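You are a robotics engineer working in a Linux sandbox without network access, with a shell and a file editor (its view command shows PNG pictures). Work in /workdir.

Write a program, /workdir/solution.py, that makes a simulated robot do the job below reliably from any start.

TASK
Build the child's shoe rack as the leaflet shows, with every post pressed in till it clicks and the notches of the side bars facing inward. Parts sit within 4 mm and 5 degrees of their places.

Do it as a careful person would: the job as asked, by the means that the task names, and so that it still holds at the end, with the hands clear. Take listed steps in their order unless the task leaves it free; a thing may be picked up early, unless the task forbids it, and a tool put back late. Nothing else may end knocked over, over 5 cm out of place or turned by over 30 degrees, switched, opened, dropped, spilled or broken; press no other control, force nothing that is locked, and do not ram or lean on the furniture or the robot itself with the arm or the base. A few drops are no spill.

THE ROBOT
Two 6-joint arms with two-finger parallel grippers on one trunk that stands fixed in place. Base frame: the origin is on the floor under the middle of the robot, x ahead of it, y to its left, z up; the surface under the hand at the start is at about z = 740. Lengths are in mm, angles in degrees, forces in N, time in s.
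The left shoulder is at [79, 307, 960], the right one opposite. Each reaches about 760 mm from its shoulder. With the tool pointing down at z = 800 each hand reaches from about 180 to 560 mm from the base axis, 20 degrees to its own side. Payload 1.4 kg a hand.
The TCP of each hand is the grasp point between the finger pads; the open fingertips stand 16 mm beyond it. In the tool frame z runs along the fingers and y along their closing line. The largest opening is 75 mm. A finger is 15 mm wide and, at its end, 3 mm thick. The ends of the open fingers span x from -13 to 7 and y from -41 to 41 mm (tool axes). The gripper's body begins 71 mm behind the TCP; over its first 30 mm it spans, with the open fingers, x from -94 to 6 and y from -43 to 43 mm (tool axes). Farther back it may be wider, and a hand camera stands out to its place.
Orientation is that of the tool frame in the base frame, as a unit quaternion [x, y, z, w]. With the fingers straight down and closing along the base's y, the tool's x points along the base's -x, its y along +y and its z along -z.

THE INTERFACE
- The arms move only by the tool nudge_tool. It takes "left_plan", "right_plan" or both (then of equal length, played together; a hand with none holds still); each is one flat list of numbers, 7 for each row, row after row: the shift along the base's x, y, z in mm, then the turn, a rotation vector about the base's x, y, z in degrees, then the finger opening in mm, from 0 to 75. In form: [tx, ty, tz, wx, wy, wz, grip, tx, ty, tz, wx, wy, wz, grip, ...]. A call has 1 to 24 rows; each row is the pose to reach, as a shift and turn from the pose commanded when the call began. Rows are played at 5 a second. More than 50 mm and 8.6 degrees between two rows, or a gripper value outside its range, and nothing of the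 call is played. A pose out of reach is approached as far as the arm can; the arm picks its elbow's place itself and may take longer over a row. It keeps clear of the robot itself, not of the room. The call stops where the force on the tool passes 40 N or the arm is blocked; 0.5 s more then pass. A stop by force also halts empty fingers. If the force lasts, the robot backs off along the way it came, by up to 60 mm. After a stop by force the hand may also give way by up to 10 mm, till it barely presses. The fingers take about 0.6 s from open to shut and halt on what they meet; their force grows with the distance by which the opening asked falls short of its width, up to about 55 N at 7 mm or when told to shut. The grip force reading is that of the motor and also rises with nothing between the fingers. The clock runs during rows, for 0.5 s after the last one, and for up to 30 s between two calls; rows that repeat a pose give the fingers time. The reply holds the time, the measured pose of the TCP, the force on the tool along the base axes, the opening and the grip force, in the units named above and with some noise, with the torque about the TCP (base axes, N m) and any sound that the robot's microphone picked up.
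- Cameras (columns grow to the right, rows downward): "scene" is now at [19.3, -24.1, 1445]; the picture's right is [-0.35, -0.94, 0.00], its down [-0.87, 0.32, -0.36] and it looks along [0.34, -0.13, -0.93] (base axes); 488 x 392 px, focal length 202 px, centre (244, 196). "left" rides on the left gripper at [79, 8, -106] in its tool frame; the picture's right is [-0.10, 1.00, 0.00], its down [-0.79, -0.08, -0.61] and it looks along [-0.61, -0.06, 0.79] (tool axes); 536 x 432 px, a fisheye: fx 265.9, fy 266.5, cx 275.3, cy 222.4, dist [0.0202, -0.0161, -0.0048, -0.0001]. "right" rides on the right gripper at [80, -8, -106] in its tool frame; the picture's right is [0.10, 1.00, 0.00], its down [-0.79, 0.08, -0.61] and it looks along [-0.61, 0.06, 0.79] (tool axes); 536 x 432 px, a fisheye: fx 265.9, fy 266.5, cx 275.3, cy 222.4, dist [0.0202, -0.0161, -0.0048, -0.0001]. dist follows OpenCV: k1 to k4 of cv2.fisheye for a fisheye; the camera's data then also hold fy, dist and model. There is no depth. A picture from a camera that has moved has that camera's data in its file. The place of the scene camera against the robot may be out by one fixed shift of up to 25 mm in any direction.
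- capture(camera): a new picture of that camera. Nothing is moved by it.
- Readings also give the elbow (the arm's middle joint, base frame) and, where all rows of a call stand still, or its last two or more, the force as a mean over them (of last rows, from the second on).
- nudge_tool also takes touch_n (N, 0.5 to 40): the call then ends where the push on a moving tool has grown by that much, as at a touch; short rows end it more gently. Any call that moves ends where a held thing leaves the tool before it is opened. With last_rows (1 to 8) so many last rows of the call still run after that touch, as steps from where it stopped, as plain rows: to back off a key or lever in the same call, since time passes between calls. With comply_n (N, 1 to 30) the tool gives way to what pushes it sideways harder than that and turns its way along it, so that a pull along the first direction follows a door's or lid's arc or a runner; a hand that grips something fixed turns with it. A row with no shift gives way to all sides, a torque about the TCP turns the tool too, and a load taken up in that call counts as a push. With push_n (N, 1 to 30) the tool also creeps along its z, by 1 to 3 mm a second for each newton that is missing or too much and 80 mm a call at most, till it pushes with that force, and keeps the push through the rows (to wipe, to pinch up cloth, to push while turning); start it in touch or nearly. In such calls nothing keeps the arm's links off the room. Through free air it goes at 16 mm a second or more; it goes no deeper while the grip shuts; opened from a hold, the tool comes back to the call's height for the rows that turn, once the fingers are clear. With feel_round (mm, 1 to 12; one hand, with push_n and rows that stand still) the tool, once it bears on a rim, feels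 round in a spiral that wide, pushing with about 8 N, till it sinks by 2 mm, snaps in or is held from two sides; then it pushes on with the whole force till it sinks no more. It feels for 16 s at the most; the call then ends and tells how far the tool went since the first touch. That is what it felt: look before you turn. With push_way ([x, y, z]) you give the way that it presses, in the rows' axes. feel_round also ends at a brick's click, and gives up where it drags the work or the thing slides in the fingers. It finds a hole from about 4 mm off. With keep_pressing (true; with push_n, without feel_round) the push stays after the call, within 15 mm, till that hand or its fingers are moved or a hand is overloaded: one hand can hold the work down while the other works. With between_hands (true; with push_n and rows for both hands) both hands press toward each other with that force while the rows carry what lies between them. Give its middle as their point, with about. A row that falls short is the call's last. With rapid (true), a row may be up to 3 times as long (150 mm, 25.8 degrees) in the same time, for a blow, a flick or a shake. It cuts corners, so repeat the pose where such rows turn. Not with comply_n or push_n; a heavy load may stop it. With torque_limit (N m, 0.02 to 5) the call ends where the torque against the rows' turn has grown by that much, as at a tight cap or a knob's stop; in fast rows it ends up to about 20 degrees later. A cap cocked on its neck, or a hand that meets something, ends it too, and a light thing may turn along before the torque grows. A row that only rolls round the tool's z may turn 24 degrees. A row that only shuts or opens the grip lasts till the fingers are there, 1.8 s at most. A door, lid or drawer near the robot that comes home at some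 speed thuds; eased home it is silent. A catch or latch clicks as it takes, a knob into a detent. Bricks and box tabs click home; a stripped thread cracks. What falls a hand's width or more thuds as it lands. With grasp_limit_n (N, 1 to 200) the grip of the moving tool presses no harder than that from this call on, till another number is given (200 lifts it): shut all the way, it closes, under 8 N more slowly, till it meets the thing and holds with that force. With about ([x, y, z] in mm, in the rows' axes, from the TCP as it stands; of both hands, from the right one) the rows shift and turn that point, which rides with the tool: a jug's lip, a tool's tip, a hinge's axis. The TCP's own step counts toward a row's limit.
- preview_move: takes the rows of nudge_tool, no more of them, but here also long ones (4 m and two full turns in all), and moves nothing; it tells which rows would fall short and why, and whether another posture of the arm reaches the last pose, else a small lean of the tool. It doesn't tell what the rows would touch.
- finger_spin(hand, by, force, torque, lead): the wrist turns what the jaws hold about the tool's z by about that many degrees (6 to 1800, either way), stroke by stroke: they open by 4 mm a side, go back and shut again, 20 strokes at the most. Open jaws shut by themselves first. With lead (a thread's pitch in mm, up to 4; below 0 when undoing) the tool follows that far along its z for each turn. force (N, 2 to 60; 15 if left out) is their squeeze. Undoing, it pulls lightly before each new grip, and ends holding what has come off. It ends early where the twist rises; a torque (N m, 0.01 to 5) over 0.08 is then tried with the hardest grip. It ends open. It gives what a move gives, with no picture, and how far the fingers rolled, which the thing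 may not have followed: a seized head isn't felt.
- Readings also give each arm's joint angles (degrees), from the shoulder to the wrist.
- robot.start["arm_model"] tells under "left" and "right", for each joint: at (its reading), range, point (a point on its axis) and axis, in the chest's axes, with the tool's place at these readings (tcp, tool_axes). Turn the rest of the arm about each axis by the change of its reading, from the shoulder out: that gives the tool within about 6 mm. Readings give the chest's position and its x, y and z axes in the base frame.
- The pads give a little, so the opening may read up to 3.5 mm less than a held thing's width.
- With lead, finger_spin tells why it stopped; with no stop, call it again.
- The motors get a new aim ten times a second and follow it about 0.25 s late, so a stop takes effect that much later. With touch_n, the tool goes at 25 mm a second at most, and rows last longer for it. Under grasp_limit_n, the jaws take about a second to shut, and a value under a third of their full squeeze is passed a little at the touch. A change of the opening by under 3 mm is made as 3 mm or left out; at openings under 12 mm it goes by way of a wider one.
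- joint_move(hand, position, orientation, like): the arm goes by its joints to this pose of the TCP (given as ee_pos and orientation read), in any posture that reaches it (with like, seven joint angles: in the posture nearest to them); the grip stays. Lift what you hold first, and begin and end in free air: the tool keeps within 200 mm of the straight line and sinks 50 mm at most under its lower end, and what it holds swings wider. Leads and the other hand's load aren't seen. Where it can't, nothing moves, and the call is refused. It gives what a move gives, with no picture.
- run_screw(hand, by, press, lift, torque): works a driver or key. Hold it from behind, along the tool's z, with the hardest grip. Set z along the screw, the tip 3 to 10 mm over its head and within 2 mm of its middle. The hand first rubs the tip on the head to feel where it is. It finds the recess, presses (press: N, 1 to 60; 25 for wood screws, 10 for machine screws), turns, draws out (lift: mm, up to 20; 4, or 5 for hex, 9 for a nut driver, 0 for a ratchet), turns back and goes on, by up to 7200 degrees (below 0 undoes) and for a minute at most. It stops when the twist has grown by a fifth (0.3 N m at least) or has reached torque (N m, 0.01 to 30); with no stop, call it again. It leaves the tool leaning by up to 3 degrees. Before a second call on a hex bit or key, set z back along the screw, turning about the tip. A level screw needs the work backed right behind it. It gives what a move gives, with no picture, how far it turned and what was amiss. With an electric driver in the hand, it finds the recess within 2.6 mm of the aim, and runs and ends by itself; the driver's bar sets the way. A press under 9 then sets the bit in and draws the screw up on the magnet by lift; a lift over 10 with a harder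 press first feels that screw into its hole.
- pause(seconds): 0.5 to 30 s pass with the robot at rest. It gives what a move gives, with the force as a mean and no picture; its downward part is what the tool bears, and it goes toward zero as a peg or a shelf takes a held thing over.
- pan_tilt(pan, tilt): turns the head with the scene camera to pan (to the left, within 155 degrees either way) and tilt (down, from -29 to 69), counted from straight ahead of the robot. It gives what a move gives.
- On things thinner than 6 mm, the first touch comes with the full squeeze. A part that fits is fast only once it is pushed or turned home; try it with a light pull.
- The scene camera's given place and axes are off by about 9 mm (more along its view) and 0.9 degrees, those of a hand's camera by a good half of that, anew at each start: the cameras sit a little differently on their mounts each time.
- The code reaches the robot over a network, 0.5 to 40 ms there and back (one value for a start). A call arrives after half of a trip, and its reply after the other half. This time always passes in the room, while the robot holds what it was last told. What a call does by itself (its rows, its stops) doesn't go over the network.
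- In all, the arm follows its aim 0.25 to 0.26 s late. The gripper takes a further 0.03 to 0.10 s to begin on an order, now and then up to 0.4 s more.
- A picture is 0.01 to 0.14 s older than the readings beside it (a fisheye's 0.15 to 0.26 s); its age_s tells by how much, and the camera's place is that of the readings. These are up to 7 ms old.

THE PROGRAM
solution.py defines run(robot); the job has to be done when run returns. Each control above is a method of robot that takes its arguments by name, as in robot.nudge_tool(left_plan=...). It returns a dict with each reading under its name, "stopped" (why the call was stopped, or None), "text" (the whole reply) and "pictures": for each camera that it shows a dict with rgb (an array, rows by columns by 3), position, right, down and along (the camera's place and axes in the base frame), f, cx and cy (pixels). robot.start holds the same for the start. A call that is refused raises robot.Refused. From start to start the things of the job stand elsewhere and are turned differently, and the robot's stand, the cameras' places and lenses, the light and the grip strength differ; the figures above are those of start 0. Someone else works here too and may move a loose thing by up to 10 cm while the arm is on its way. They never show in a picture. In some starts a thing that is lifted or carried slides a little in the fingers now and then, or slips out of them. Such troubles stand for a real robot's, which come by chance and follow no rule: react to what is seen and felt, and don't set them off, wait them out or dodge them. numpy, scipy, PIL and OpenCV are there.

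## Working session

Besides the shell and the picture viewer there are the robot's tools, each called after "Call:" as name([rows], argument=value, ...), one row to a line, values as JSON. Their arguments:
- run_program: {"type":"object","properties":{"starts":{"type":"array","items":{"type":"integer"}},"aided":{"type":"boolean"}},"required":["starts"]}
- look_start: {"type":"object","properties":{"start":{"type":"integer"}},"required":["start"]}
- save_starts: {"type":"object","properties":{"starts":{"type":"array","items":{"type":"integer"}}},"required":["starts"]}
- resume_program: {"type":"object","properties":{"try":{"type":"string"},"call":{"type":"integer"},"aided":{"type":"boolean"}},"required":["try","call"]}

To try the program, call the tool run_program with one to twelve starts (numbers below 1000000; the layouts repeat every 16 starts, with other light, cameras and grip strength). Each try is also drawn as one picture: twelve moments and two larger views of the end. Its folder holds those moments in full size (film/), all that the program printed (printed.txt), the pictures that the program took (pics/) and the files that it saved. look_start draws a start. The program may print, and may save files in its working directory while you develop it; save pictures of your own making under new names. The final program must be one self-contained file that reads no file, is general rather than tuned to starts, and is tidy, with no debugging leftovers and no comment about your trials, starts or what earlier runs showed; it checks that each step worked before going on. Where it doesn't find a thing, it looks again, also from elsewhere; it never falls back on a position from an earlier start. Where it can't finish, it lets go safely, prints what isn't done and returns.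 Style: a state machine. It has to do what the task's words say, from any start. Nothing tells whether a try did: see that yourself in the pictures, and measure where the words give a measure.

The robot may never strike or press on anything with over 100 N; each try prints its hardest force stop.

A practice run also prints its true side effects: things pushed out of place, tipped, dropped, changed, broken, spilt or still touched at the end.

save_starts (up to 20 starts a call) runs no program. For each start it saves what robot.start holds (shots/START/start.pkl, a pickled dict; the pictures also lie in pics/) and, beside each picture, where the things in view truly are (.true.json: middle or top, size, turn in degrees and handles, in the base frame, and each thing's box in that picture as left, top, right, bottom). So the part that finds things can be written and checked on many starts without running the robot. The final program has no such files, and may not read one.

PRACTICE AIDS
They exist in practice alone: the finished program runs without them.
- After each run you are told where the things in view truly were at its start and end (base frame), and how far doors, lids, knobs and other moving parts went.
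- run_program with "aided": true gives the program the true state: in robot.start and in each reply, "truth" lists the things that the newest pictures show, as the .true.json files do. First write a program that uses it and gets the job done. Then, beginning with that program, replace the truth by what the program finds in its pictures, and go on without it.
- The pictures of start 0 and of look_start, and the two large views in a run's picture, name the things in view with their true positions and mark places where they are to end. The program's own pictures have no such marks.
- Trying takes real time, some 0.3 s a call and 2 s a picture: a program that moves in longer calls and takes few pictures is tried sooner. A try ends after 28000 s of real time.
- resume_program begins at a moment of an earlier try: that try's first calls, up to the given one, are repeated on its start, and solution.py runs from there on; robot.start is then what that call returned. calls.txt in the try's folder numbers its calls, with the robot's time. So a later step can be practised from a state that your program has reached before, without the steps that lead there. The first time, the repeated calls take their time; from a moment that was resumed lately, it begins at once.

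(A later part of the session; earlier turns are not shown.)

```bash
cd /workdir && cat dev/t64.py; awk '/fit: left top bar/{f=1} f{print; n++} n>60{exit}' runs/022_start14/trace.txt | cut -c1-330
```

```text
from common import *
from t62 import replay, zoom
ims=[]
for a in sys.argv[1:]:
    run,ns=a.split(':')
    for n in map(int,ns.split(',')):
        job=snap(run,n); h,p=picture(job.folder,n); im=(255*(p['rgb']/255)**.8)[:,:,::-1].astype(np.uint8).copy(); cv2.putText(im,f'{run}:{n}{h[0]}',(5,15),0,.5,(0,255,255),1); ims.append(im)
mont(ims,'/workdir/v/a.png',3,1)
#581 fit: left top bar ('left', 0.1, array([436.5, 174. , 992.1]), array([ 0.5, -0. , -0.9]))
      #583 t=924 left 24 rows [ 435.1  165.6 1046.9] F [ 3.9 -1.6  1.8] w 17.5 stops so far: 1
      #584 t=925 left 3 rows [ 436.9  167.4 1040.1] F [ 4.5 -2.6  2.4] w 17.5 stops so far: 1
    look #585 left 0.5s known 20 sh0:99/131 to13:79/56 po1:98/106 mi12:79/19 mi11:89/55 po4:71/49 po5:71/84 po9:36/34 ra2:58/12 | shelf [ 1.2  9.  -0.6]; top bar [ 0.   8.  -0.9]
       misfit [  0.9  -0.4 -44.6   0.9  -0.  -44.1] unsure 1.50
      #588 t=931 right 15 rows [ 432.9   20.4 1086.5] F [-4.7 -3.8 -4.7] w 74.5 stops so far: 1
    look #589 right 0.4s known 20 to13:85/125 po1:97/65 mi12:95/122 po4:82/84 po6:112/84 po10:88/33 po7:94/39 sh0:88/26 | shelf [ 1.3  8.4 -0.6]; top bar [-0.6  7.7 -0.8]
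       misfit [  1.7  -0.7 -44.4   1.7  -2.4 -44.5] unsure 0.80
      #591 t=935 left 8 rows [ 438.8  167.4 1019.6] F [ 3.7 -2.4  1.3] w 17.5 stops so far: 1
      #592 t=937 left 8 rows [ 438.6  166.1 1020. ] F [ 3.8 -1.3  0.5] w 17.5 stops so far: 1
       hovered [ -0.2   0.2 -24.9  -0.2   0.5 -24.5]
    look #593 left 0.5s known 20 sh0:98/190 to13:80/56 po1:94/106 mi12:32/41 mi11:88/56 po4:83/48 po6:75/14 po5:70/84 po9:40/31 | shelf [ 1.3  8.4 -0.6]; top bar [-0.4  8.1 -0.5]
       misfit [ -0.6  -0.2 -24.9  -0.6   0.2 -24.6] unsure 1.01
    look #595 right 0.5s known 20 to13:76/123 po1:88/67 mi12:93/122 po4:81/84 po6:112/84 po10:85/33 po7:88/38 sh0:85/26 | shelf [ 1.3  8.2 -0.6]; top bar [-0.8  8.3 -0.7]
       misfit [ -0.1   0.  -24.7  -0.1  -0.7 -24.4] unsure 0.70
       hovered [ -0.1   0.  -24.7  -0.1  -0.7 -24.4]
      #596 t=941 left 7 rows [ 436.9  166.7 1003.8] F [ 1.8 -1.4  2. ] w 17.5 stops so far: 1
    look #597 right 0.4s known 20 to13:85/122 po1:96/68 mi12:98/122 po4:80/68 po6:107/71 po10:89/33 po7:91/38 sh0:81/26 | shelf [ 0.9  7.6 -0.6]; top bar [ 0.3  9.3 -1.7]
       misfit [ 0.8 -1.5 -6.8  0.8 -4.5 -8.3] unsure 1.12
       height 7.6
      #599 t=944 left 4 rows [ 435.9  167.3 1026.6] F [-5.   1.3 -3.5] w 17.5 stops so far: 1
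  TROUBLE the top bar doesn't go in
#599 recover: left top bar 
#599 choose: left top bar 
#599 review: left top bar 
      #601 t=947 right 13 rows [ 295.8 -249.7  991.7] F [2.  1.9 1. ] w 74.5 stops so far: 1
    look #602 right 0.6s known 21 ra2:84/167 sh0:87/175 po1:88/33 mi11:91/79 mi12:88/107 ra18:95/99 ra15:90/100 ra17:83/73 po8:79/56 po9:68/51 po7:98/62 po10:56/30 po4:66/59 po5:105/27 to14:88/139 | shelf [ 1.3  7.9 -0.6]; top bar [ 0.4  8.9 -1.2]
       misfit [  1.5  -2.1 -30.8   1.5  -4.4 -31.3] unsure 1.94
#603 choose: left top bar 
#603 carry: left top bar 
#603 fit: left top bar ('left', 1.1, array([436.7, 172.2, 994.5]), array([ 0.5, -0. , -0.9]))
      #604 t=951 left 9 rows [ 437.6  165.  1043.5] F [ 5.6 -2.8  2.3] w 17.5 stops so far: 1
    look #605 left 0.4s known 21 sh0:97/136 to13:71/59 po1:98/106 mi12:53/45 mi11:89/61 po6:32/36 po4:67/43 po5:71/84 po9:42/33 ra2:75/16 | shelf [ 1.4  8.3 -0.6]; top bar [ 2.2  8.1 -2.3]
       misfit [ -1.    0.8 -45.6  -1.    1.  -46.3] unsure 1.49
      #608 t=956 right 13 rows [ 479.5   32.3 1097.2] F [-7.  -3.7 -4.2] w 74.5 stops so far: 1
    look #609 right 0.3s known 21 to13:75/134 po1:90/68 mi12:91/127 po6:84/84 po4:87/84 po7:58/23 po10:105/23 | shelf [ 0.9  8.2 -0.6]; top bar [-0.2  9.6 -0.4]
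       misfit [  0.9  -0.6 -47.4   0.9  -0.8 -48.3] unsure 0.85
      #611 t=960 left 8 rows [ 439.3  163.9 1020.9] F [ 4.  -2.   2.4] w 17.5 stops so far: 1
      #612 t=962 left 8 rows [ 438.4  164.2 1019.8] F [ 4.4 -1.9  1.2] w 17.5 stops so far: 1
       hovered [  0.2   0.6 -24.3   0.1   0.4 -24.3]
    look #613 left 0.5s known 21 sh0:99/193 to13:62/61 po1:96/106 mi12:59/46 mi11:89/57 po4:79/46 po6:74/27 po5:70/84 po9:35/30 ra2:80/15 | shelf [ 1.   8.2 -0.6]; top bar [-0.1  9.2 -1. ]
       misfit [ -0.1   0.9 -24.   -0.1   0.6 -24.3] unsure 1.07
    look #615 right 0.3s known 21 to13:71/130 po1:93/67 mi12:91/127 po6:88/84 po4:87/84 po7:58/23 po10:108/21 | shelf [ 0.9  8.1 -0.6]; top bar [-0.5  9.4 -0.9]
       misfit [  0.2   0.6 -24.6   0.2   0.3 -24. ] unsure 0.76
       hovered [  0.2   0.6 -24.6   0.2   0.3 -24. ]
      #616 t=966 left 7 rows [ 437.5  166.7 1007.5] F [ 1.  -2.   3.8] w 17.5 stops so far: 1
    look #617 right 0.3s known 21 to13:80/124 po1:91/67 mi12:91/127 po6:86/80 po4:85/72 po7:62/22 po10:108/19 | shelf [ 0.6  7.5 -0.6]; top bar [-0.5 11.6 -2.3]
       misfit [  1.3  -4.2  -9.4   1.3  -6.7 -12.5] unsure 1.12
       height 10.9
      #619 t=969 left 3 rows [ 436.9  167.1 1028.1] F [-4.8  1.4 -2.8] w 17.5 stops so far: 1
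  TROUBLE the top bar doesn't go in
#619 recover: left top bar 
#619 choose: left top bar 
#619 review: left top bar 
      #621 t=974 right 20 rows [330.6   9.3 876.2] F [-1.8 -0.4  2. ] w 74.5 stops so far: 1
    look #622 right 0.6s known 21 sh0:78/185 ra2:61/64 to14:91/137 po1:78/88 mi11:97/86 mi12:72/75 po8:66/63 po7:100/64 ra17:109/47 ra18:103/36 po9:95/57 po3:84/34 po10:106/47 ra15:100/33 po4:113/15 | shelf [ 0.7  7.6 -0.6]; top bar [-0.8 12.1 -1.9]
       misfit [  1.1  -4.4 -31.1   1.2  -6.8 -33.7] unsure 1.94
#623 choose: left top bar 
#623 carry: left top bar 
#623 fit: left top bar ('left', 2.1, array([436.8, 171.2, 994.5]), array([ 0.5, -0. , -0.9]))
      #625 t=980 right 20 rows [ 290.9 -473.5 1018.7] F [-3.3  2.9 -3.4] w 74.5 stops so far: 1
```

```bash
cd /workdir; ls; wc -l src/*.py; cat mk.sh; ps aux | grep -c mon.sh; ls runs | tail -30
```

```text
build.py
dev
mk.sh
mont.py
pics
runs
shots
solution.py
src
start0
v
   230 src/a_geometry.py
   260 src/b_shapes.py
   210 src/c_belief.py
   572 src/d_sight.py
   145 src/e_room.py
   220 src/f_arm.py
   286 src/g_plan.py
   661 src/h_job.py
  2584 total
#!/bin/bash
# usage: mk.sh [snapshot to resume from]
cd /workdir
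echo "RESUME = '$1'; STATES = 'survey choose review search pick carry hand_over set_down fit lay secure press check_bar check_rails recover finish'.split()" > dev/conf.py
python build.py solution.py dev/snap.py dev/conf.py dev/trace.py $2
2
006_start4
007_start4
008_start4
009_start4
010_start4
011_start4
012_start0
012_start14
012_start3
012_start9
013_start0
014_start4
015_start4
016_start4
017_start4
018_start1
019_start1
020_start1
021_start0
021_start2
021_start3
021_start5
022_start1
022_start10
022_start14
022_start4
022_start6
022_start7
022_start8
022_start9
```

```bash
cd /workdir; cat src/h_job.py | sed -n 1,420p
```

```text
# ---------------------------------------------------------------- the job

FORCES = {POST: (16, 20, 24, 28), MIDDLE_BAR: (10,), TOP_BAR: (10,), RAIL: (4,)}
RAIL_ENTRY = turn("y", -90) @ at(6.5 - RAIL.length / 2, 0, 3) @ turn("y", -3) @ at(RAIL.length / 2) @ turn("y", 90)
PECKS = np.vstack([0 * UP, 3 * RING[[0, 12, 4, 16, 8, 20]]])


class Seat:
    """Where a part belongs on the shelf, and how deep it goes in. It is done once a click or a look has borne that out."""

    def __init__(self, name, kind, T, depth):
        self.name, self.kind, self.pose, self.depth = name, kind, T, depth
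        self.part, self.done = None, False
        self.tries = self.presses = self.relays = self.troubles = 0

    def empty(self):
        self.part, self.done, self.presses = None, False, 0


def leaflet():
    """The steps of the leaflet, each a list of seats. The shelf's x points to the robot's left, its y toward the robot."""
    steps = []
    for storey, (level, bar) in enumerate((("lower", MIDDLE_BAR), ("upper", TOP_BAR))):
        up = at(0, 0, storey * STOREY)
        sides, rows = (("left", 1), ("right", -1)), (("far", -1), ("middle", 0), ("near", 1))
        steps.append([Seat(f"{level} {row} {side} post", POST, up @ at(x * SOCKET_X, y * SOCKET_Y, POST_MIDDLE), 18)
                      for row, y in rows if y for side, x in sides])
        steps.append([Seat(f"{side} {bar.name}", bar, up @ at(x * SOCKET_X, 0, BAR_FOOT) @ turn("z", 90 + 90 * x), 18)
                      for side, x in sides])
        steps.append([Seat(f"{level} {row} rail", RAIL, up @ at(0, y * NOTCH_PITCH, RAIL_MIDDLE) @ turn("y", 90), 15)
                      for row, y in rows])
    return steps


def feet(kind, T):
    """The lower end of an upright part, or both ends of a level one."""
    ends = apply(T, kind.ends)
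    return ends[ends[:, 2] < ends[:, 2].min() + 50]


class Job:
    """The state machine. Each state is a method that returns the name of the next, or raises Trouble."""

    PATIENCE = 10
    PARKS = {"left": tool([300, 470, 1020], 35, 10), "right": tool([300, -470, 1020], -35, 10)}

    def __init__(self, robot):
        self.robot, self.belief, self.arms = robot, Belief(robot.start), {}
        self.room, self.sight = Room(self.belief), Sight(self.belief)
        self.planner = Planner(self.belief, self.room, self.sight, robot.start)
        for hand in HANDS:
            self.arms[hand] = Arm(robot, hand, self.belief, self.arms)
            self.sight.find_fingers(hand, [View(hand, robot.start["pictures"][hand])])
        self.steps = leaflet()
        self.seat, self.move, self.later_seat, self.stowed = self.steps[0][0], None, None, []
        self.zones, self.reviews, self.searches = {}, [], 0
        self.last_seen = np.array([400.0, 300.0])

    def run(self, state="survey"):
        while state:
            try:
                state = getattr(self, state)()
            except Trouble as trouble:
                print(f"{self.seat.name}, {state}: {trouble}")
                if state in ("pick", "hand_over", "set_down", "fit", "lay"):
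                    self.planner.shun(self.move, 6 if isinstance(trouble, NoWay) else 1)
                if state in ("fit", "lay", "secure", "press") and not isinstance(trouble, NoWay):
                    self.belief.shelf.misses = max(self.belief.shelf.misses, 1)
                self.seat.troubles += 1
                state = "finish" if self.seat.troubles > self.PATIENCE else "recover"

    # Getting about.

    def claim(self, hand, T, force=0):
        """The room that an arm needs at T; to press, it has to aim far below."""
        kin = self.belief.kin[hand]
        q = kin.inverse(T)
        bend = self.arms[hand].bend(q, T[:3, 3], -force * UP)
        return self.room.body(hand, q + np.outer([0, 0.35, 0.7, 1.05], bend), 40, self.belief.held(hand)).reshape(-1, 4)

    def reach(self, hand, T, opening=None, way=None, claim=None):
        """Takes a hand to T, exactly if the way in is given. The other hand makes room, also for what is claimed."""
        belief, arm, other = self.belief, self.arms[hand], OTHER[hand]
        q = arm.kin.inverse(T)
        if arm.kin.margin(q) < 1:
            raise NoWay("a pose is out of reach")
        width = max(arm.width, opening or 0)
        may_park = not belief.held(other) and norm(between(belief.tool(other), self.PARKS[other])[:3]) > 60
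        needed = np.vstack([self.claim(hand, T)] + ([] if claim is None else [claim]))
        crowded = may_park and ball_gaps(needed, self.room.body(other, belief.angles(other), WIDE)) < 20
        vias = None if crowded else self.room.route(hand, q, width)
        if vias is None and may_park and T is not self.PARKS[hand]:
            self.reach(other, self.PARKS[other])
        if vias is None:
            vias = self.room.route(hand, q, width)
        if vias is None:
            raise NoWay(f"the {hand} arm finds no free way")
        if opening:
            arm.opening = opening
        if way is None:
            arm.travel([*vias, q])
        else:
            arm.settle(T, way, vias)
        self.check_load(hand)

    def write_off(self, part):
        """The part is not where it was believed to be: it will have to be looked for."""
        self.last_seen = self.belief.where(part)[:2, 3]
        for seat in itertools.chain(*self.steps):
            if seat.part is part:
                seat.empty()
        self.belief.lose(part)

    def check_load(self, hand):
        part = self.belief.held(hand)
        if part and self.arms[hand].width < part.kind.width - 7:
            self.write_off(part)
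            raise Trouble(f"the {part.kind.name} has slipped out of the fingers")

    def let_go(self, move, way):
        arm = self.arms[move.hand]
        arm.grip(move.opening)
        arm.withdraw(-way, HOVER)

    # Looking.

    def look(self, hand):
        """Takes a picture, corrects the belief by it, and looks in it for whatever is missing or has been moved."""
        belief = self.belief
        self.arms[hand].wait()
        view = self.sight.view(hand, self.robot.capture(camera=hand)["pictures"][hand])
        self.sight.follow_known(view)
        for thing in belief.known():
            if thing.misses == 1 and thing.base is None and thing.kind not in STORES:
                self.unsettle(thing, 2.5)
                self.sight.follow(view, thing)
        self.sight.discover(view, (self.room.window - 480, self.room.window + 10))
        for thing in belief.known():
            if thing.misses >= 3 and thing.kind.width and not (thing.built or thing.hand):
                self.write_off(thing)
        if self.room.low is not None:
            self.room.take_stock()
        return view

    def look_at(self, hand, points, distance, **wishes):
        T = self.planner.lookout(hand, points, distance, **wishes)
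        if T is None:
            return None
        try:
            self.reach(hand, T, WIDE)
        except NoWay:
            return None
        return self.look(hand)

    def look_over(self, hand, zone):
        """Looks at a patch of the table, each time from another side."""
        points = np.array([[min(zone[0] + x, self.room.window), zone[1] + y, TABLE + 20]
                           for x in (-110, 0, 110) for y in (-110, 0, 110)])
        view = self.look_at(hand, points, 330, unlike=self.zones[zone])
        self.zones[zone].append(self.belief.camera(hand)[:3, 3])
        return view

    def unsettle(self, thing, size=1.0):
        """Allows for a thing having slid: between the jaws if it is held, else on what it stands on."""
        if thing.hand:
            frame, doubt = self.belief.tool(thing.hand), spread([3, 0.2, 3], [0.3, 3, 0.3])
            doubt += carried(spread([0, 0, 4], 0), np.eye(4), frame)
        else:
            frame, doubt = at(*thing.pose[:3, 3]), spread([2, 2, 0.02], [0.01, 0.01, 150 / thing.kind.length])
        self.belief.loosen(thing, frame, doubt * size ** 2)

    def misfit(self, part, place):
        """From each foot of a part to where it belongs."""
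        gaps = feet(part.kind, place)[None] - feet(part.kind, self.belief.where(part))[:, None]
        return gaps[np.arange(len(gaps)), norm(gaps).argmin(1)]

    def unsure(self, part, axes=slice(0, 2)):
        """How well the feet of a part are known against the shelf, in mm: sideways unless other axes are named."""
        T = self.belief.where(part)
        doubt = self.belief.doubt(part, self.belief.thing_moves(self.belief.shelf))
        return max(np.sqrt(np.diag(carried(doubt, T, at(*foot)))[axes].sum()) for foot in feet(part.kind, T))

    def watch(self, hand, part, **wishes):
        """The hand looks at the feet of a post or bar, and at what bears them, from the side: along the jaws if it is held."""
        T = self.belief.where(part)
        across = self.belief.tool(part.hand)[:3, 1] if part.hand else T[:3, 0]
        rises, distance = ((-25, 0, 15), 210) if part.kind is POST else ((-100, -25, 0, 15), 240)
        points = np.vstack([feet(part.kind, T) + rise * UP for rise in rises])
        return self.look_at(hand, points, distance, across=across, part=part, **wishes)

    def empty_notches(self, bar, seats):
        """Those seats of rails whose notch in the bar looks empty from two places, and filled from none.

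        The notches are seen best from low down in front of the rack, where the farther arm gets more easily.
        """
        belief, eyes, readings = self.belief, [], {seat: [] for seat in seats}
        farther = max(HANDS, key=lambda hand: norm(belief.kin[hand].points[0] - belief.shelf.pose[:3, 3]))
        for hand in (farther, farther, OTHER[farther], farther):
            doubted = [seat for seat in seats if min(readings[seat], default=1) > 0.55]
            if not doubted:
                break
            points = apply(bar.pose, [(x, y, 26) for x in (0, 30) for y in (-SOCKET_Y, 0, SOCKET_Y)])
            way = unit(0.65 * bar.pose[:3, 0] + belief.shelf.pose[:3, 1] + 0.55 * UP)
            view = self.look_at(hand, points, 240, across=8 * way, unlike=eyes)
            eyes.append(belief.camera(hand)[:3, 3])
            for seat in doubted if view and not bar.misses else ():
                readings[seat] += self.sight.bareness(view, bar, seat.part, belief.shelf.pose @ seat.pose)
        return [seat for seat, values in readings.items() if len(values) > 1 and min(values) > 0.65]

    # Taking hold.

    def take_hold(self, move):
        """Comes up to a part, looks whether it still is where it was, and grips it."""
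        belief, arm, part = self.belief, self.arms[move.hand], move.part
        way = way_in(move.action, move.tool)
        T = moved_with(part.kind, move.place, belief.where(part), move.tool)
        claim = self.claim(move.hand, T, FORCES[part.kind][-1] * (move.action == "press"))
        self.reach(move.hand, shifted(T, -HOVER * way), move.opening, way, claim)
        if not part.base:
            self.unsettle(part)
        seen = part.seen
        self.look(move.hand)
        if part.pose is not None and part.seen == seen and (part.misses or not part.built):
            self.reach(move.hand, shifted(T, -(HOVER + 35) * way), way=way)
            self.look(move.hand)
        if part.pose is None or part.misses:
            if part.pose is not None and not part.hand and not self.belief.shelf.misses:
                self.write_off(part)
            raise Trouble(f"the {part.kind.name} is not where it was")
        before, T = T, moved_with(part.kind, move.place, belief.where(part), move.tool)
        if norm(between(before, T) * [1, 1, 1, 60, 60, 60]) > 22:
            raise Trouble(f"the {part.kind.name} has been moved")
        for _ in range(3):
            arm.settle(T, way)
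            if norm(between(belief.tool(move.hand), T)[:3]) < 2.5:
                break
        arm.grip(0)
        if arm.width < part.kind.width - 7:
            self.let_go(move, way)
            if part.built:
                self.write_off(part)
            raise Trouble(f"the fingers missed the {part.kind.name}")

    def lay_in_jaws(self, part):
        """The jaws have squared the part up, unless their opening shows that it sits askew."""
        across = np.abs(part.pose[1, :3])
        width = part.kind.width if part.kind.round or across[0] > across[2] else 25.3
        if self.arms[part.hand].width < width - 0.3:
            self.belief.clamp(part)
        else:
            self.belief.loosen(part, self.belief.tool(part.hand), spread(2.5, 4))
            self.look(part.hand)

    # Putting in.

    def goal(self, place, shift):
        """The pose of the hand that brings its part to a shifted place, both given in the shelf's axes."""
        move, place = self.move, self.belief.shelf.pose @ shifted(place, shift)
        return moved_with(move.part.kind, move.tool @ move.part.pose, place, move.tool)

    def come_over(self, place):
        """Brings the held part over its seat and looks at the rack from that hand. Returns the room that the arm needs."""
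        move, seat = self.move, self.seat
        claim = self.claim(move.hand, self.goal(seat.pose, 0), FORCES[seat.kind][-1])
        self.reach(move.hand, self.goal(place, (seat.depth + 28) * UP), way=-UP, claim=claim)
        self.unsettle(move.part)
        self.unsettle(self.belief.shelf, 0.5)
        self.look(move.hand)
        return claim

    def check_goal(self):
        move, T = self.move, self.goal(self.seat.pose, 0)
        if self.belief.shelf.misses:
            raise Trouble("the shelf is not where it was")
        cost = self.planner.rate(move.hand, T[None], move.opening, "fit", move.part)[0]
        if norm(between(move.tool, T)[:3]) > 25 or np.isinf(cost):
            raise Trouble(f"the {move.part.kind.name} or the shelf has moved")

    def hover(self, place, height, good, lined_up=False):
        """Settles at a height over a place till the held part is in line with it, to about so many mm."""
        hand, part = self.move.hand, self.move.part
        for again in range(4):
            off = norm(self.misfit(part, self.belief.shelf.pose @ place)[:, :2]).max()
            if (again or lined_up) and off < good + 0.15 * again:
                break
            self.arms[hand].settle(self.goal(place, height * UP), -UP)
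            self.check_load(hand)

    def height(self):
        """How far the held part is above its seat, on the whole."""
        return -self.misfit(self.move.part, self.belief.shelf.pose @ self.seat.pose)[:, 2].mean()

    def lower(self, place, height):
        """Lowers the held part from a height into its seat; whether it went in. A post first feels for its socket."""
        arm, seat = self.arms[self.move.hand], self.seat
        if seat.kind is POST:
            arm.glide(self.goal(place, (seat.depth - 10) * UP), -UP, height - seat.depth + 10, 4.5)
            height = seat.depth - 10
            if self.height() > height + 5:
                return False
        arm.glide(self.goal(place, -0.5 * UP), -UP, height, 4.5)
        return arm.clicks or self.height() < 7 if seat.kind is POST else self.is_seen_in()

    def is_seen_in(self):
        """Whether the held part has sunk into its seat; it may have tipped or missed, which only a picture tells."""
        belief, part = self.belief, self.move.part
        belief.jolt(part.hand)
        self.unsettle(part, 0.6)
        self.unsettle(belief.shelf, 0.5)
        self.look(OTHER[part.hand])
        belief.jolt(part.hand)
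        return norm(self.misfit(part, belief.shelf.pose @ self.seat.pose)).max() < 7.5 and not belief.shelf.misses

    def push_home(self, hand):
        """Presses a post ever harder till it clicks; a bar only needs a light push."""
        arm, seat = self.arms[hand], self.seat
        q, seat.presses = arm.q, seat.presses + 1
        try:
            for force in FORCES[seat.kind]:
                if not arm.clicks:
                    arm.press(q, self.belief.tool(hand)[:3, 3], force)
        except Trouble as trouble:
            print(f"{seat.name}: {trouble}")
        seat.done = arm.take_clicks() > 0 and seat.kind is POST
        arm.relax(q)
        self.unsettle(self.belief.shelf, 0.7)

    # Thinking ahead.

    def future_of(self, kind):
        """The seats for a kind of bar; and which seats will be filled, and which loose kinds used up, by its turn."""
        step = next(i for i, step in enumerate(self.steps) if step[0].kind is kind)
        filled = [seat for seat in itertools.chain(*self.steps[:step]) if not seat.part]
        return self.steps[step], (filled, (POST, MIDDLE_BAR) if kind is TOP_BAR else ())

    def loose(self, *kinds):
        return [t for t in self.belief.of(*kinds) if t.pose is not None and not t.built]

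    def rescue(self):
        """A seat and a move that takes up its bar ahead of its turn, or None.

        A bar is moved if the growing rack would put it out of reach, or if, once its posts are in,
        it would have to be set down and taken anew.
        """
        for kind in BARS:
            bars, (seats, future) = self.loose(kind), self.future_of(kind)
            due = future[0] == self.steps[self.steps.index(seats) - 1]
            with self.room.foreseen(*future):
                later = [self.planner.easiest(bar, "pick").cost for bar in bars if future[0]]
            urgent = [bar for bar, cost in zip(bars, later) if self.stowed.count(bar) < 3
                      and (due or cost > self.planner.easiest(bar, "pick").cost + 5)]
            with self.room.foreseen(*future):
                plans = self.planner.pick(bars, seats) if urgent else ()
            for seat, plan in plans:
                if plan.part in urgent and plan.cost > self.planner.CHEAP:
                    move = self.planner.stow(plan.part, seat, future)
                    if move.cost < plan.cost + (1.5 if due else -3):
                        self.stowed.append(plan.part)
                        return seat, move
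        return None

    # The states.

    def survey(self):
        """Finds the shelf from the head, then the other things and the arms' errors from the hands."""
        belief, room = self.belief, self.room
        for hand in HANDS:
            self.reach(hand, self.PARKS[hand], WIDE)
        for head in (None, (0, 58), (-15, 66), (15, 50)):
            if head:
                self.robot.pan_tilt(pan=head[0], tilt=head[1])
            overview = self.sight.view("scene", self.robot.capture(camera="scene")["pictures"]["scene"])
            self.sight.discover(overview, (150, 700))
            if belief.shelf.pose is not None:
                break
        else:
            raise Trouble("the shelf is not to be seen")
        room.window, room.leaflet_end = self.sight.back_of_table(overview) + [-15, 15]
        x, y = belief.shelf.pose[:2, 3]
        zones = [(x, y + 130), (x - 90, y + 330), (x + 100, y + 330), (x, y - 130), (x - 60, y - 330), (x + 60, y - 330),
                 (x, y + 500), (x - 130, y), (x + 130, y)]
        self.zones = {zone: [] for zone in zones}
        for hand, tour in (("left", zones[:3]), ("right", zones[3:6])):
            views = [view for view in (self.look_over(hand, zone) for zone in tour) if view]
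            if not views or not self.sight.find_fingers(hand, views):
                raise Trouble(f"the {hand} camera doesn't make out its fingers")
        for zone in zones[6:] + zones:
            if len(belief.known()) < len(KIT) and self.searches < 6:
                self.searches += 1
                self.look_over("left" if zone[1] >= y else "right", zone)
        if any(store.pose is None for store in belief.of(*STORES)):
            raise Trouble("the post block or the rail holder is not to be seen")
        room.window, room.leaflet_end = self.sight.back_of_table(overview) + [-8, 8]
        room.take_stock()
        return "choose"

    def choose(self):
        """Picks the next seat in the leaflet's order, and the part and hand for it."""
        if self.room.low is None:
            return "survey"
        if self.belief.shelf.misses:
            return "review"
        if any(self.belief.held(hand) for hand in HANDS):
            return "carry"
        seats = next((left for left in ([s for s in step if not s.done] for step in self.steps) if left), None)
        if not seats:
            return "finish"
        self.seat = min(seats, key=lambda seat: (seat.part is None) != (seat.kind is RAIL))
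        self.planner.whim = min(self.seat.troubles, 3) * 0.7
        if self.seat.part:
            return {POST: "press", RAIL: "check_rails"}.get(self.seat.kind, "check_bar")
        self.later_seat, self.move = self.rescue() or (None, None)
        if self.move:
            return "pick"
        parts = self.loose(self.seat.kind)
        parts = [part for part in parts if part.base is self.belief.shelf] or parts
        if not parts:
            return "search"
        surcharges = self.planner.standing_aside(parts, self.loose(MIDDLE_BAR)) if self.seat.kind is POST else None
        self.seat, self.move = self.planner.pick(parts, seats if self.seat.kind in BARS else [self.seat], surcharges)[0]
```

```bash
cd /workdir; cat src/h_job.py | sed -n 420,670p
```

```text
        self.seat, self.move = self.planner.pick(parts, seats if self.seat.kind in BARS else [self.seat], surcharges)[0]
        if np.isinf(self.move.cost):
            if any(t.pose is None for t in self.belief.of(self.seat.kind)):
                return "search"
            raise Trouble(f"no hand can bring a {self.seat.kind.name} there")
        return "pick"

    def review(self):
        """Looks at the shelf from above, where it may have been pushed."""
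        shelf = self.belief.shelf
        free = [hand for hand in HANDS if not self.belief.held(hand)]
        hand = free[len(self.reviews) % len(free)]
        self.unsettle(shelf, 2)
        points = apply(shelf.pose, [(1.2 * x, 1.5 * y, 20) for x, y in SOCKETS + [(0, 0)]])
        self.look_at(hand, points, 350, unlike=self.reviews[-4:])
        self.reviews.append(self.belief.camera(hand)[:3, 3])
        if shelf.misses:
            raise Trouble("the shelf is not where it was")
        return "choose"

    def search(self):
        """Looks over the table for a missing part, first near where one was last seen."""
        self.searches += 1
        if self.searches % 4 == 0:
            self.seat.troubles += 1
        if self.seat.troubles > self.PATIENCE:
            raise Trouble(f"no {self.seat.kind.name} is to be found")
        zone = min(self.zones, key=lambda z: norm(z - self.last_seen) + 130 * len(self.zones[z]))
        self.look_over("left" if zone[1] + 30 * (-1) ** self.searches > 0 else "right", zone)
        return "choose"

    def pick(self):
        move = self.move
        self.take_hold(move)
        store = move.part.base
        self.belief.hand_to(move.part, move.hand)
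        if store:
            self.unsettle(store, 0.6)
        self.arms[move.hand].withdraw(UP, HOVER)
        self.check_load(move.hand)
        self.lay_in_jaws(move.part)
        return "carry"

    def carry(self):
        part = next(self.belief.held(hand) for hand in HANDS if self.belief.held(hand))
        if part.kind is self.seat.kind:
            self.move = self.planner.carry(part, self.seat)
        else:
            self.move = self.planner.stow(part, self.later_seat, self.future_of(part.kind)[1])
        if np.isinf(self.move.cost):
            self.lay_aside(part)
            raise Trouble(f"the {part.kind.name} is held so that it can't be fitted")
        self.seat.relays += self.move.action != "fit"
        if self.seat.relays > 6:
            self.seat.relays -= 3
            raise Trouble(f"the {part.kind.name} is passed on again and again")
        return "lay" if self.move.action == "fit" and part.kind is RAIL else self.move.action

    def hand_over(self):
        move, part = self.move, self.move.part
        self.reach(move.hand, move.tool)
        self.unsettle(part)
        self.look(move.hand)
        self.take_hold(move.partner)
        self.belief.hand_to(part, move.partner.hand)
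        self.let_go(move, way_in("meet", move.tool))
        self.check_load(move.partner.hand)
        self.lay_in_jaws(part)
        return "carry"

    def set_down(self):
        """Stands a bar on the table, to take it anew with another grasp or hand."""
        belief, move, part = self.belief, self.move, self.move.part
        self.reach(move.hand, shifted(move.tool, HOVER * UP), way=-UP, claim=self.claim(move.hand, move.tool))
        self.unsettle(part)
        self.look(move.hand)
        T = shifted(move.place @ inv(part.pose), -UP)
        if self.room.clearance(move.hand, belief.kin[move.hand].inverse(T), move.opening) < -4:
            raise Trouble("the bar has slid in the fingers")
        self.arms[move.hand].settle(T, -UP)
        belief.put(part, move.place, spread([2, 2, 0.2], [0.2, 0.2, 2]), belief.shelf)
        part.base = None
        self.let_go(move, way_in("pick", move.tool))
        return "choose"

    def fit(self):
        """Lines the held post or bar up over its seat by both cameras, and lowers it in; if need be, a little aside."""
        move, seat, part = self.move, self.seat, self.move.part
        claim, watcher, eyes = self.come_over(seat.pose), OTHER[move.hand], []
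        for _ in range(3):
            seen = part.seen
            self.watch(watcher, part, unlike=eyes, avoid=claim)
            eyes.append(self.belief.camera(watcher)[:3, 3])
            if part.seen > seen and self.unsure(part) < 1.6 and self.unsure(part, [2]) < 3:
                break
        if self.unsure(part) > 2.8 + 0.5 * seat.troubles:
            raise Trouble(f"the {part.kind.name} and its seat are not seen well enough")
        self.check_goal()
        height = seat.depth + np.clip(4 + 2 * self.unsure(part, [2]), 7, 15)
        self.hover(seat.pose, height, 1.0)
        self.unsettle(part, 0.3)
        self.look(move.hand)
        self.look(watcher)
        self.arms[move.hand].take_clicks()
        seat.tries += 1
        for peck in PECKS if part.kind is POST else [PECKS[max(seat.tries - 2, 0) % len(PECKS)]]:
            self.hover(shifted(seat.pose, peck), height, 1.0, not peck.any())
            if self.lower(shifted(seat.pose, peck), height):
                return "secure"
            self.arms[move.hand].withdraw(UP, height - self.height() + 8)
        raise Trouble(f"the {part.kind.name} doesn't go in")

    def lay(self):
        """A rail goes in with one end first, slides on till that end touches the back of its notch, and is then levelled."""
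        seat, arm = self.seat, self.arms[self.move.hand]
        place = shifted(seat.pose, 1.3 * PECKS[max(seat.tries - 1, 0) % len(PECKS)])
        entry, height = place @ RAIL_ENTRY, seat.depth + 11
        self.come_over(entry)
        self.check_goal()
        self.hover(entry, height, 2.0)
        seat.tries += 1
        arm.glide(self.goal(entry, -0.5 * UP), -UP, height, 4.5)
        arm.shove(self.goal(entry, [-14, 0, 0]))
        arm.shove(self.goal(place, [-5, 0, -2]))
        if self.height() > 11:
            raise Trouble("the rail doesn't go in")
        return "secure"

    def secure(self):
        """The part is in its seat: it is pressed home, and the hand lets go."""
        belief, move, seat, part = self.belief, self.move, self.seat, self.move.part
        if part.kind is not RAIL:
            self.push_home(move.hand)
        if part.kind is POST and not seat.done and not self.is_seen_in():
            seat.empty()
            raise Trouble("the post has missed its socket")
        belief.put(part, belief.shelf.pose @ seat.pose, SEATED, belief.shelf)
        seat.part, part.built, part.side = part, True, 9
        self.planner.shunned.clear()
        self.let_go(move, -UP)
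        self.unsettle(belief.shelf, 1 if part.kind is RAIL else 0.5)
        return "choose"

    def press(self):
        """Takes hold of a post that has not clicked, or of a bar that stands too high, and presses it again."""
        seat = self.seat
        if seat.presses >= 3:
            print(f"{seat.name}: pressed three times, but it is not sure that it is home")
            seat.done = True
            return "choose"
        move = self.move = self.planner.easiest(seat.part, "press")
        if np.isinf(move.cost):
            raise Trouble("no hand can press it")
        self.take_hold(move)
        self.push_home(move.hand)
        self.let_go(move, -UP)
        return "choose"

    def check_bar(self):
        """Measures whether a bar has sunk all the way onto both its posts."""
        belief, seat, bar = self.belief, self.seat, self.seat.part
        belief.put(bar, belief.shelf.pose @ seat.pose, spread([1, 1, 4], [2, 1, 0.5]), belief.shelf)
        watcher, eyes = OTHER[self.move.hand], []
        self.look(watcher)
        for hand in (watcher, OTHER[watcher], watcher):
            high = self.misfit(bar, belief.shelf.pose @ seat.pose)[:, 2].min() < -3
            if bar.misses or self.unsure(bar, [2]) > 1.5 or high:
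                self.watch(hand, bar, unlike=eyes)
                eyes.append(belief.camera(hand)[:3, 3])
        if bar.misses > 2 and not belief.shelf.misses:
            self.write_off(bar)
            raise Trouble(f"the {bar.kind.name} is not on its posts")
        if high:
            return "press"
        belief.put(bar, belief.shelf.pose @ seat.pose, SEATED, belief.shelf)
        seat.done = True
        return "choose"

    def check_rails(self):
        """Looks into the notches of both bars. A rail that rides on a bar is to be laid anew."""
        belief = self.belief
        step = next(i for i, step in enumerate(self.steps) if self.seat in step)
        seats = [seat for seat in self.steps[step] if not seat.done]
        left, right = (self.empty_notches(bar.part, seats) for bar in self.steps[step - 1])
        for seat in seats:
            seat.done = seat not in left + right
        if left or right:
            seat = self.seat = (left + right)[0]
            lean, rail = (seat in left) - (seat in right), seat.part
            place = shifted(seat.pose, [4 * lean, 0, 14 - 7 * abs(lean)]) @ turn("y", -2.5 * lean)
            belief.put(rail, belief.shelf.pose @ place, SEATED, belief.shelf)
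            rail.built = False
            seat.empty()
            raise Trouble("the rail doesn't lie in its notches")
        return "choose"

    def recover(self):
        """Frees the hands from wherever they are, so that the job can be planned anew."""
        for hand, arm in self.arms.items():
            self.check_load(hand)
            part = self.belief.held(hand)
            if not part and arm.opening == 0:
                arm.grip(max(36, arm.width + 20))
            gap = self.room.clearance(hand, self.belief.angles(hand), arm.width, part)
            if gap < 10:
                near_other = gap < self.room.clearance(hand, self.belief.angles(hand), arm.width, part, alone=True)
                with contextlib.suppress(Trouble):
                    arm.withdraw(-self.belief.tool(hand)[:3, 2] if near_other else UP, 45)
        return "choose"

    def lay_aside(self, part):
        """Lowers a held part onto a free place on the table, and lets go."""
        hand, room = part.hand, self.room
        kin = self.belief.kin[hand]
        for x, y, azimuth, tilt in self.planner.random.uniform([*room.low, -90, 0], [*room.high, 90, 45], (400, 4)):
            T = tool([x, y, TABLE], azimuth, tilt)
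            balls = np.vstack([moved_balls(T @ part.pose, part.kind.balls), moved_balls(T, hand_balls(40)[0])])
            T = shifted(T, (TABLE + 2 - np.min(balls[:, 2] - balls[:, 3])) * UP)
            q = kin.inverse(np.array([shifted(T, rise * UP) for rise in (0, 15, HOVER)]))
            if kin.margin(q).min() > 8 and room.clearance(hand, q[1:], 40, part, alone=True).min() > 14:
                self.reach(hand, shifted(T, HOVER * UP), way=-UP, claim=self.claim(hand, T))
                self.arms[hand].settle(T, -UP)
                self.write_off(part)
                self.let_go(Move(0, "set_down", hand, part, None, T, 40), -UP)
                return

    def finish(self):
        """Puts down what is still held, takes the hands away and says what is not done."""
        for hand in HANDS:
            try:
                self.recover()
                if self.belief.held(hand):
                    self.lay_aside(self.belief.held(hand))
                self.reach(hand, self.PARKS[hand])
            except Trouble as trouble:
                print(f"the {hand} hand is not parked: {trouble}")
        missing = [seat.name for step in self.steps for seat in step if not seat.done]
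        print("Not done: " + ", ".join(missing) if missing else "The rack is built.")


def run(robot):
    Job(robot).run()
```

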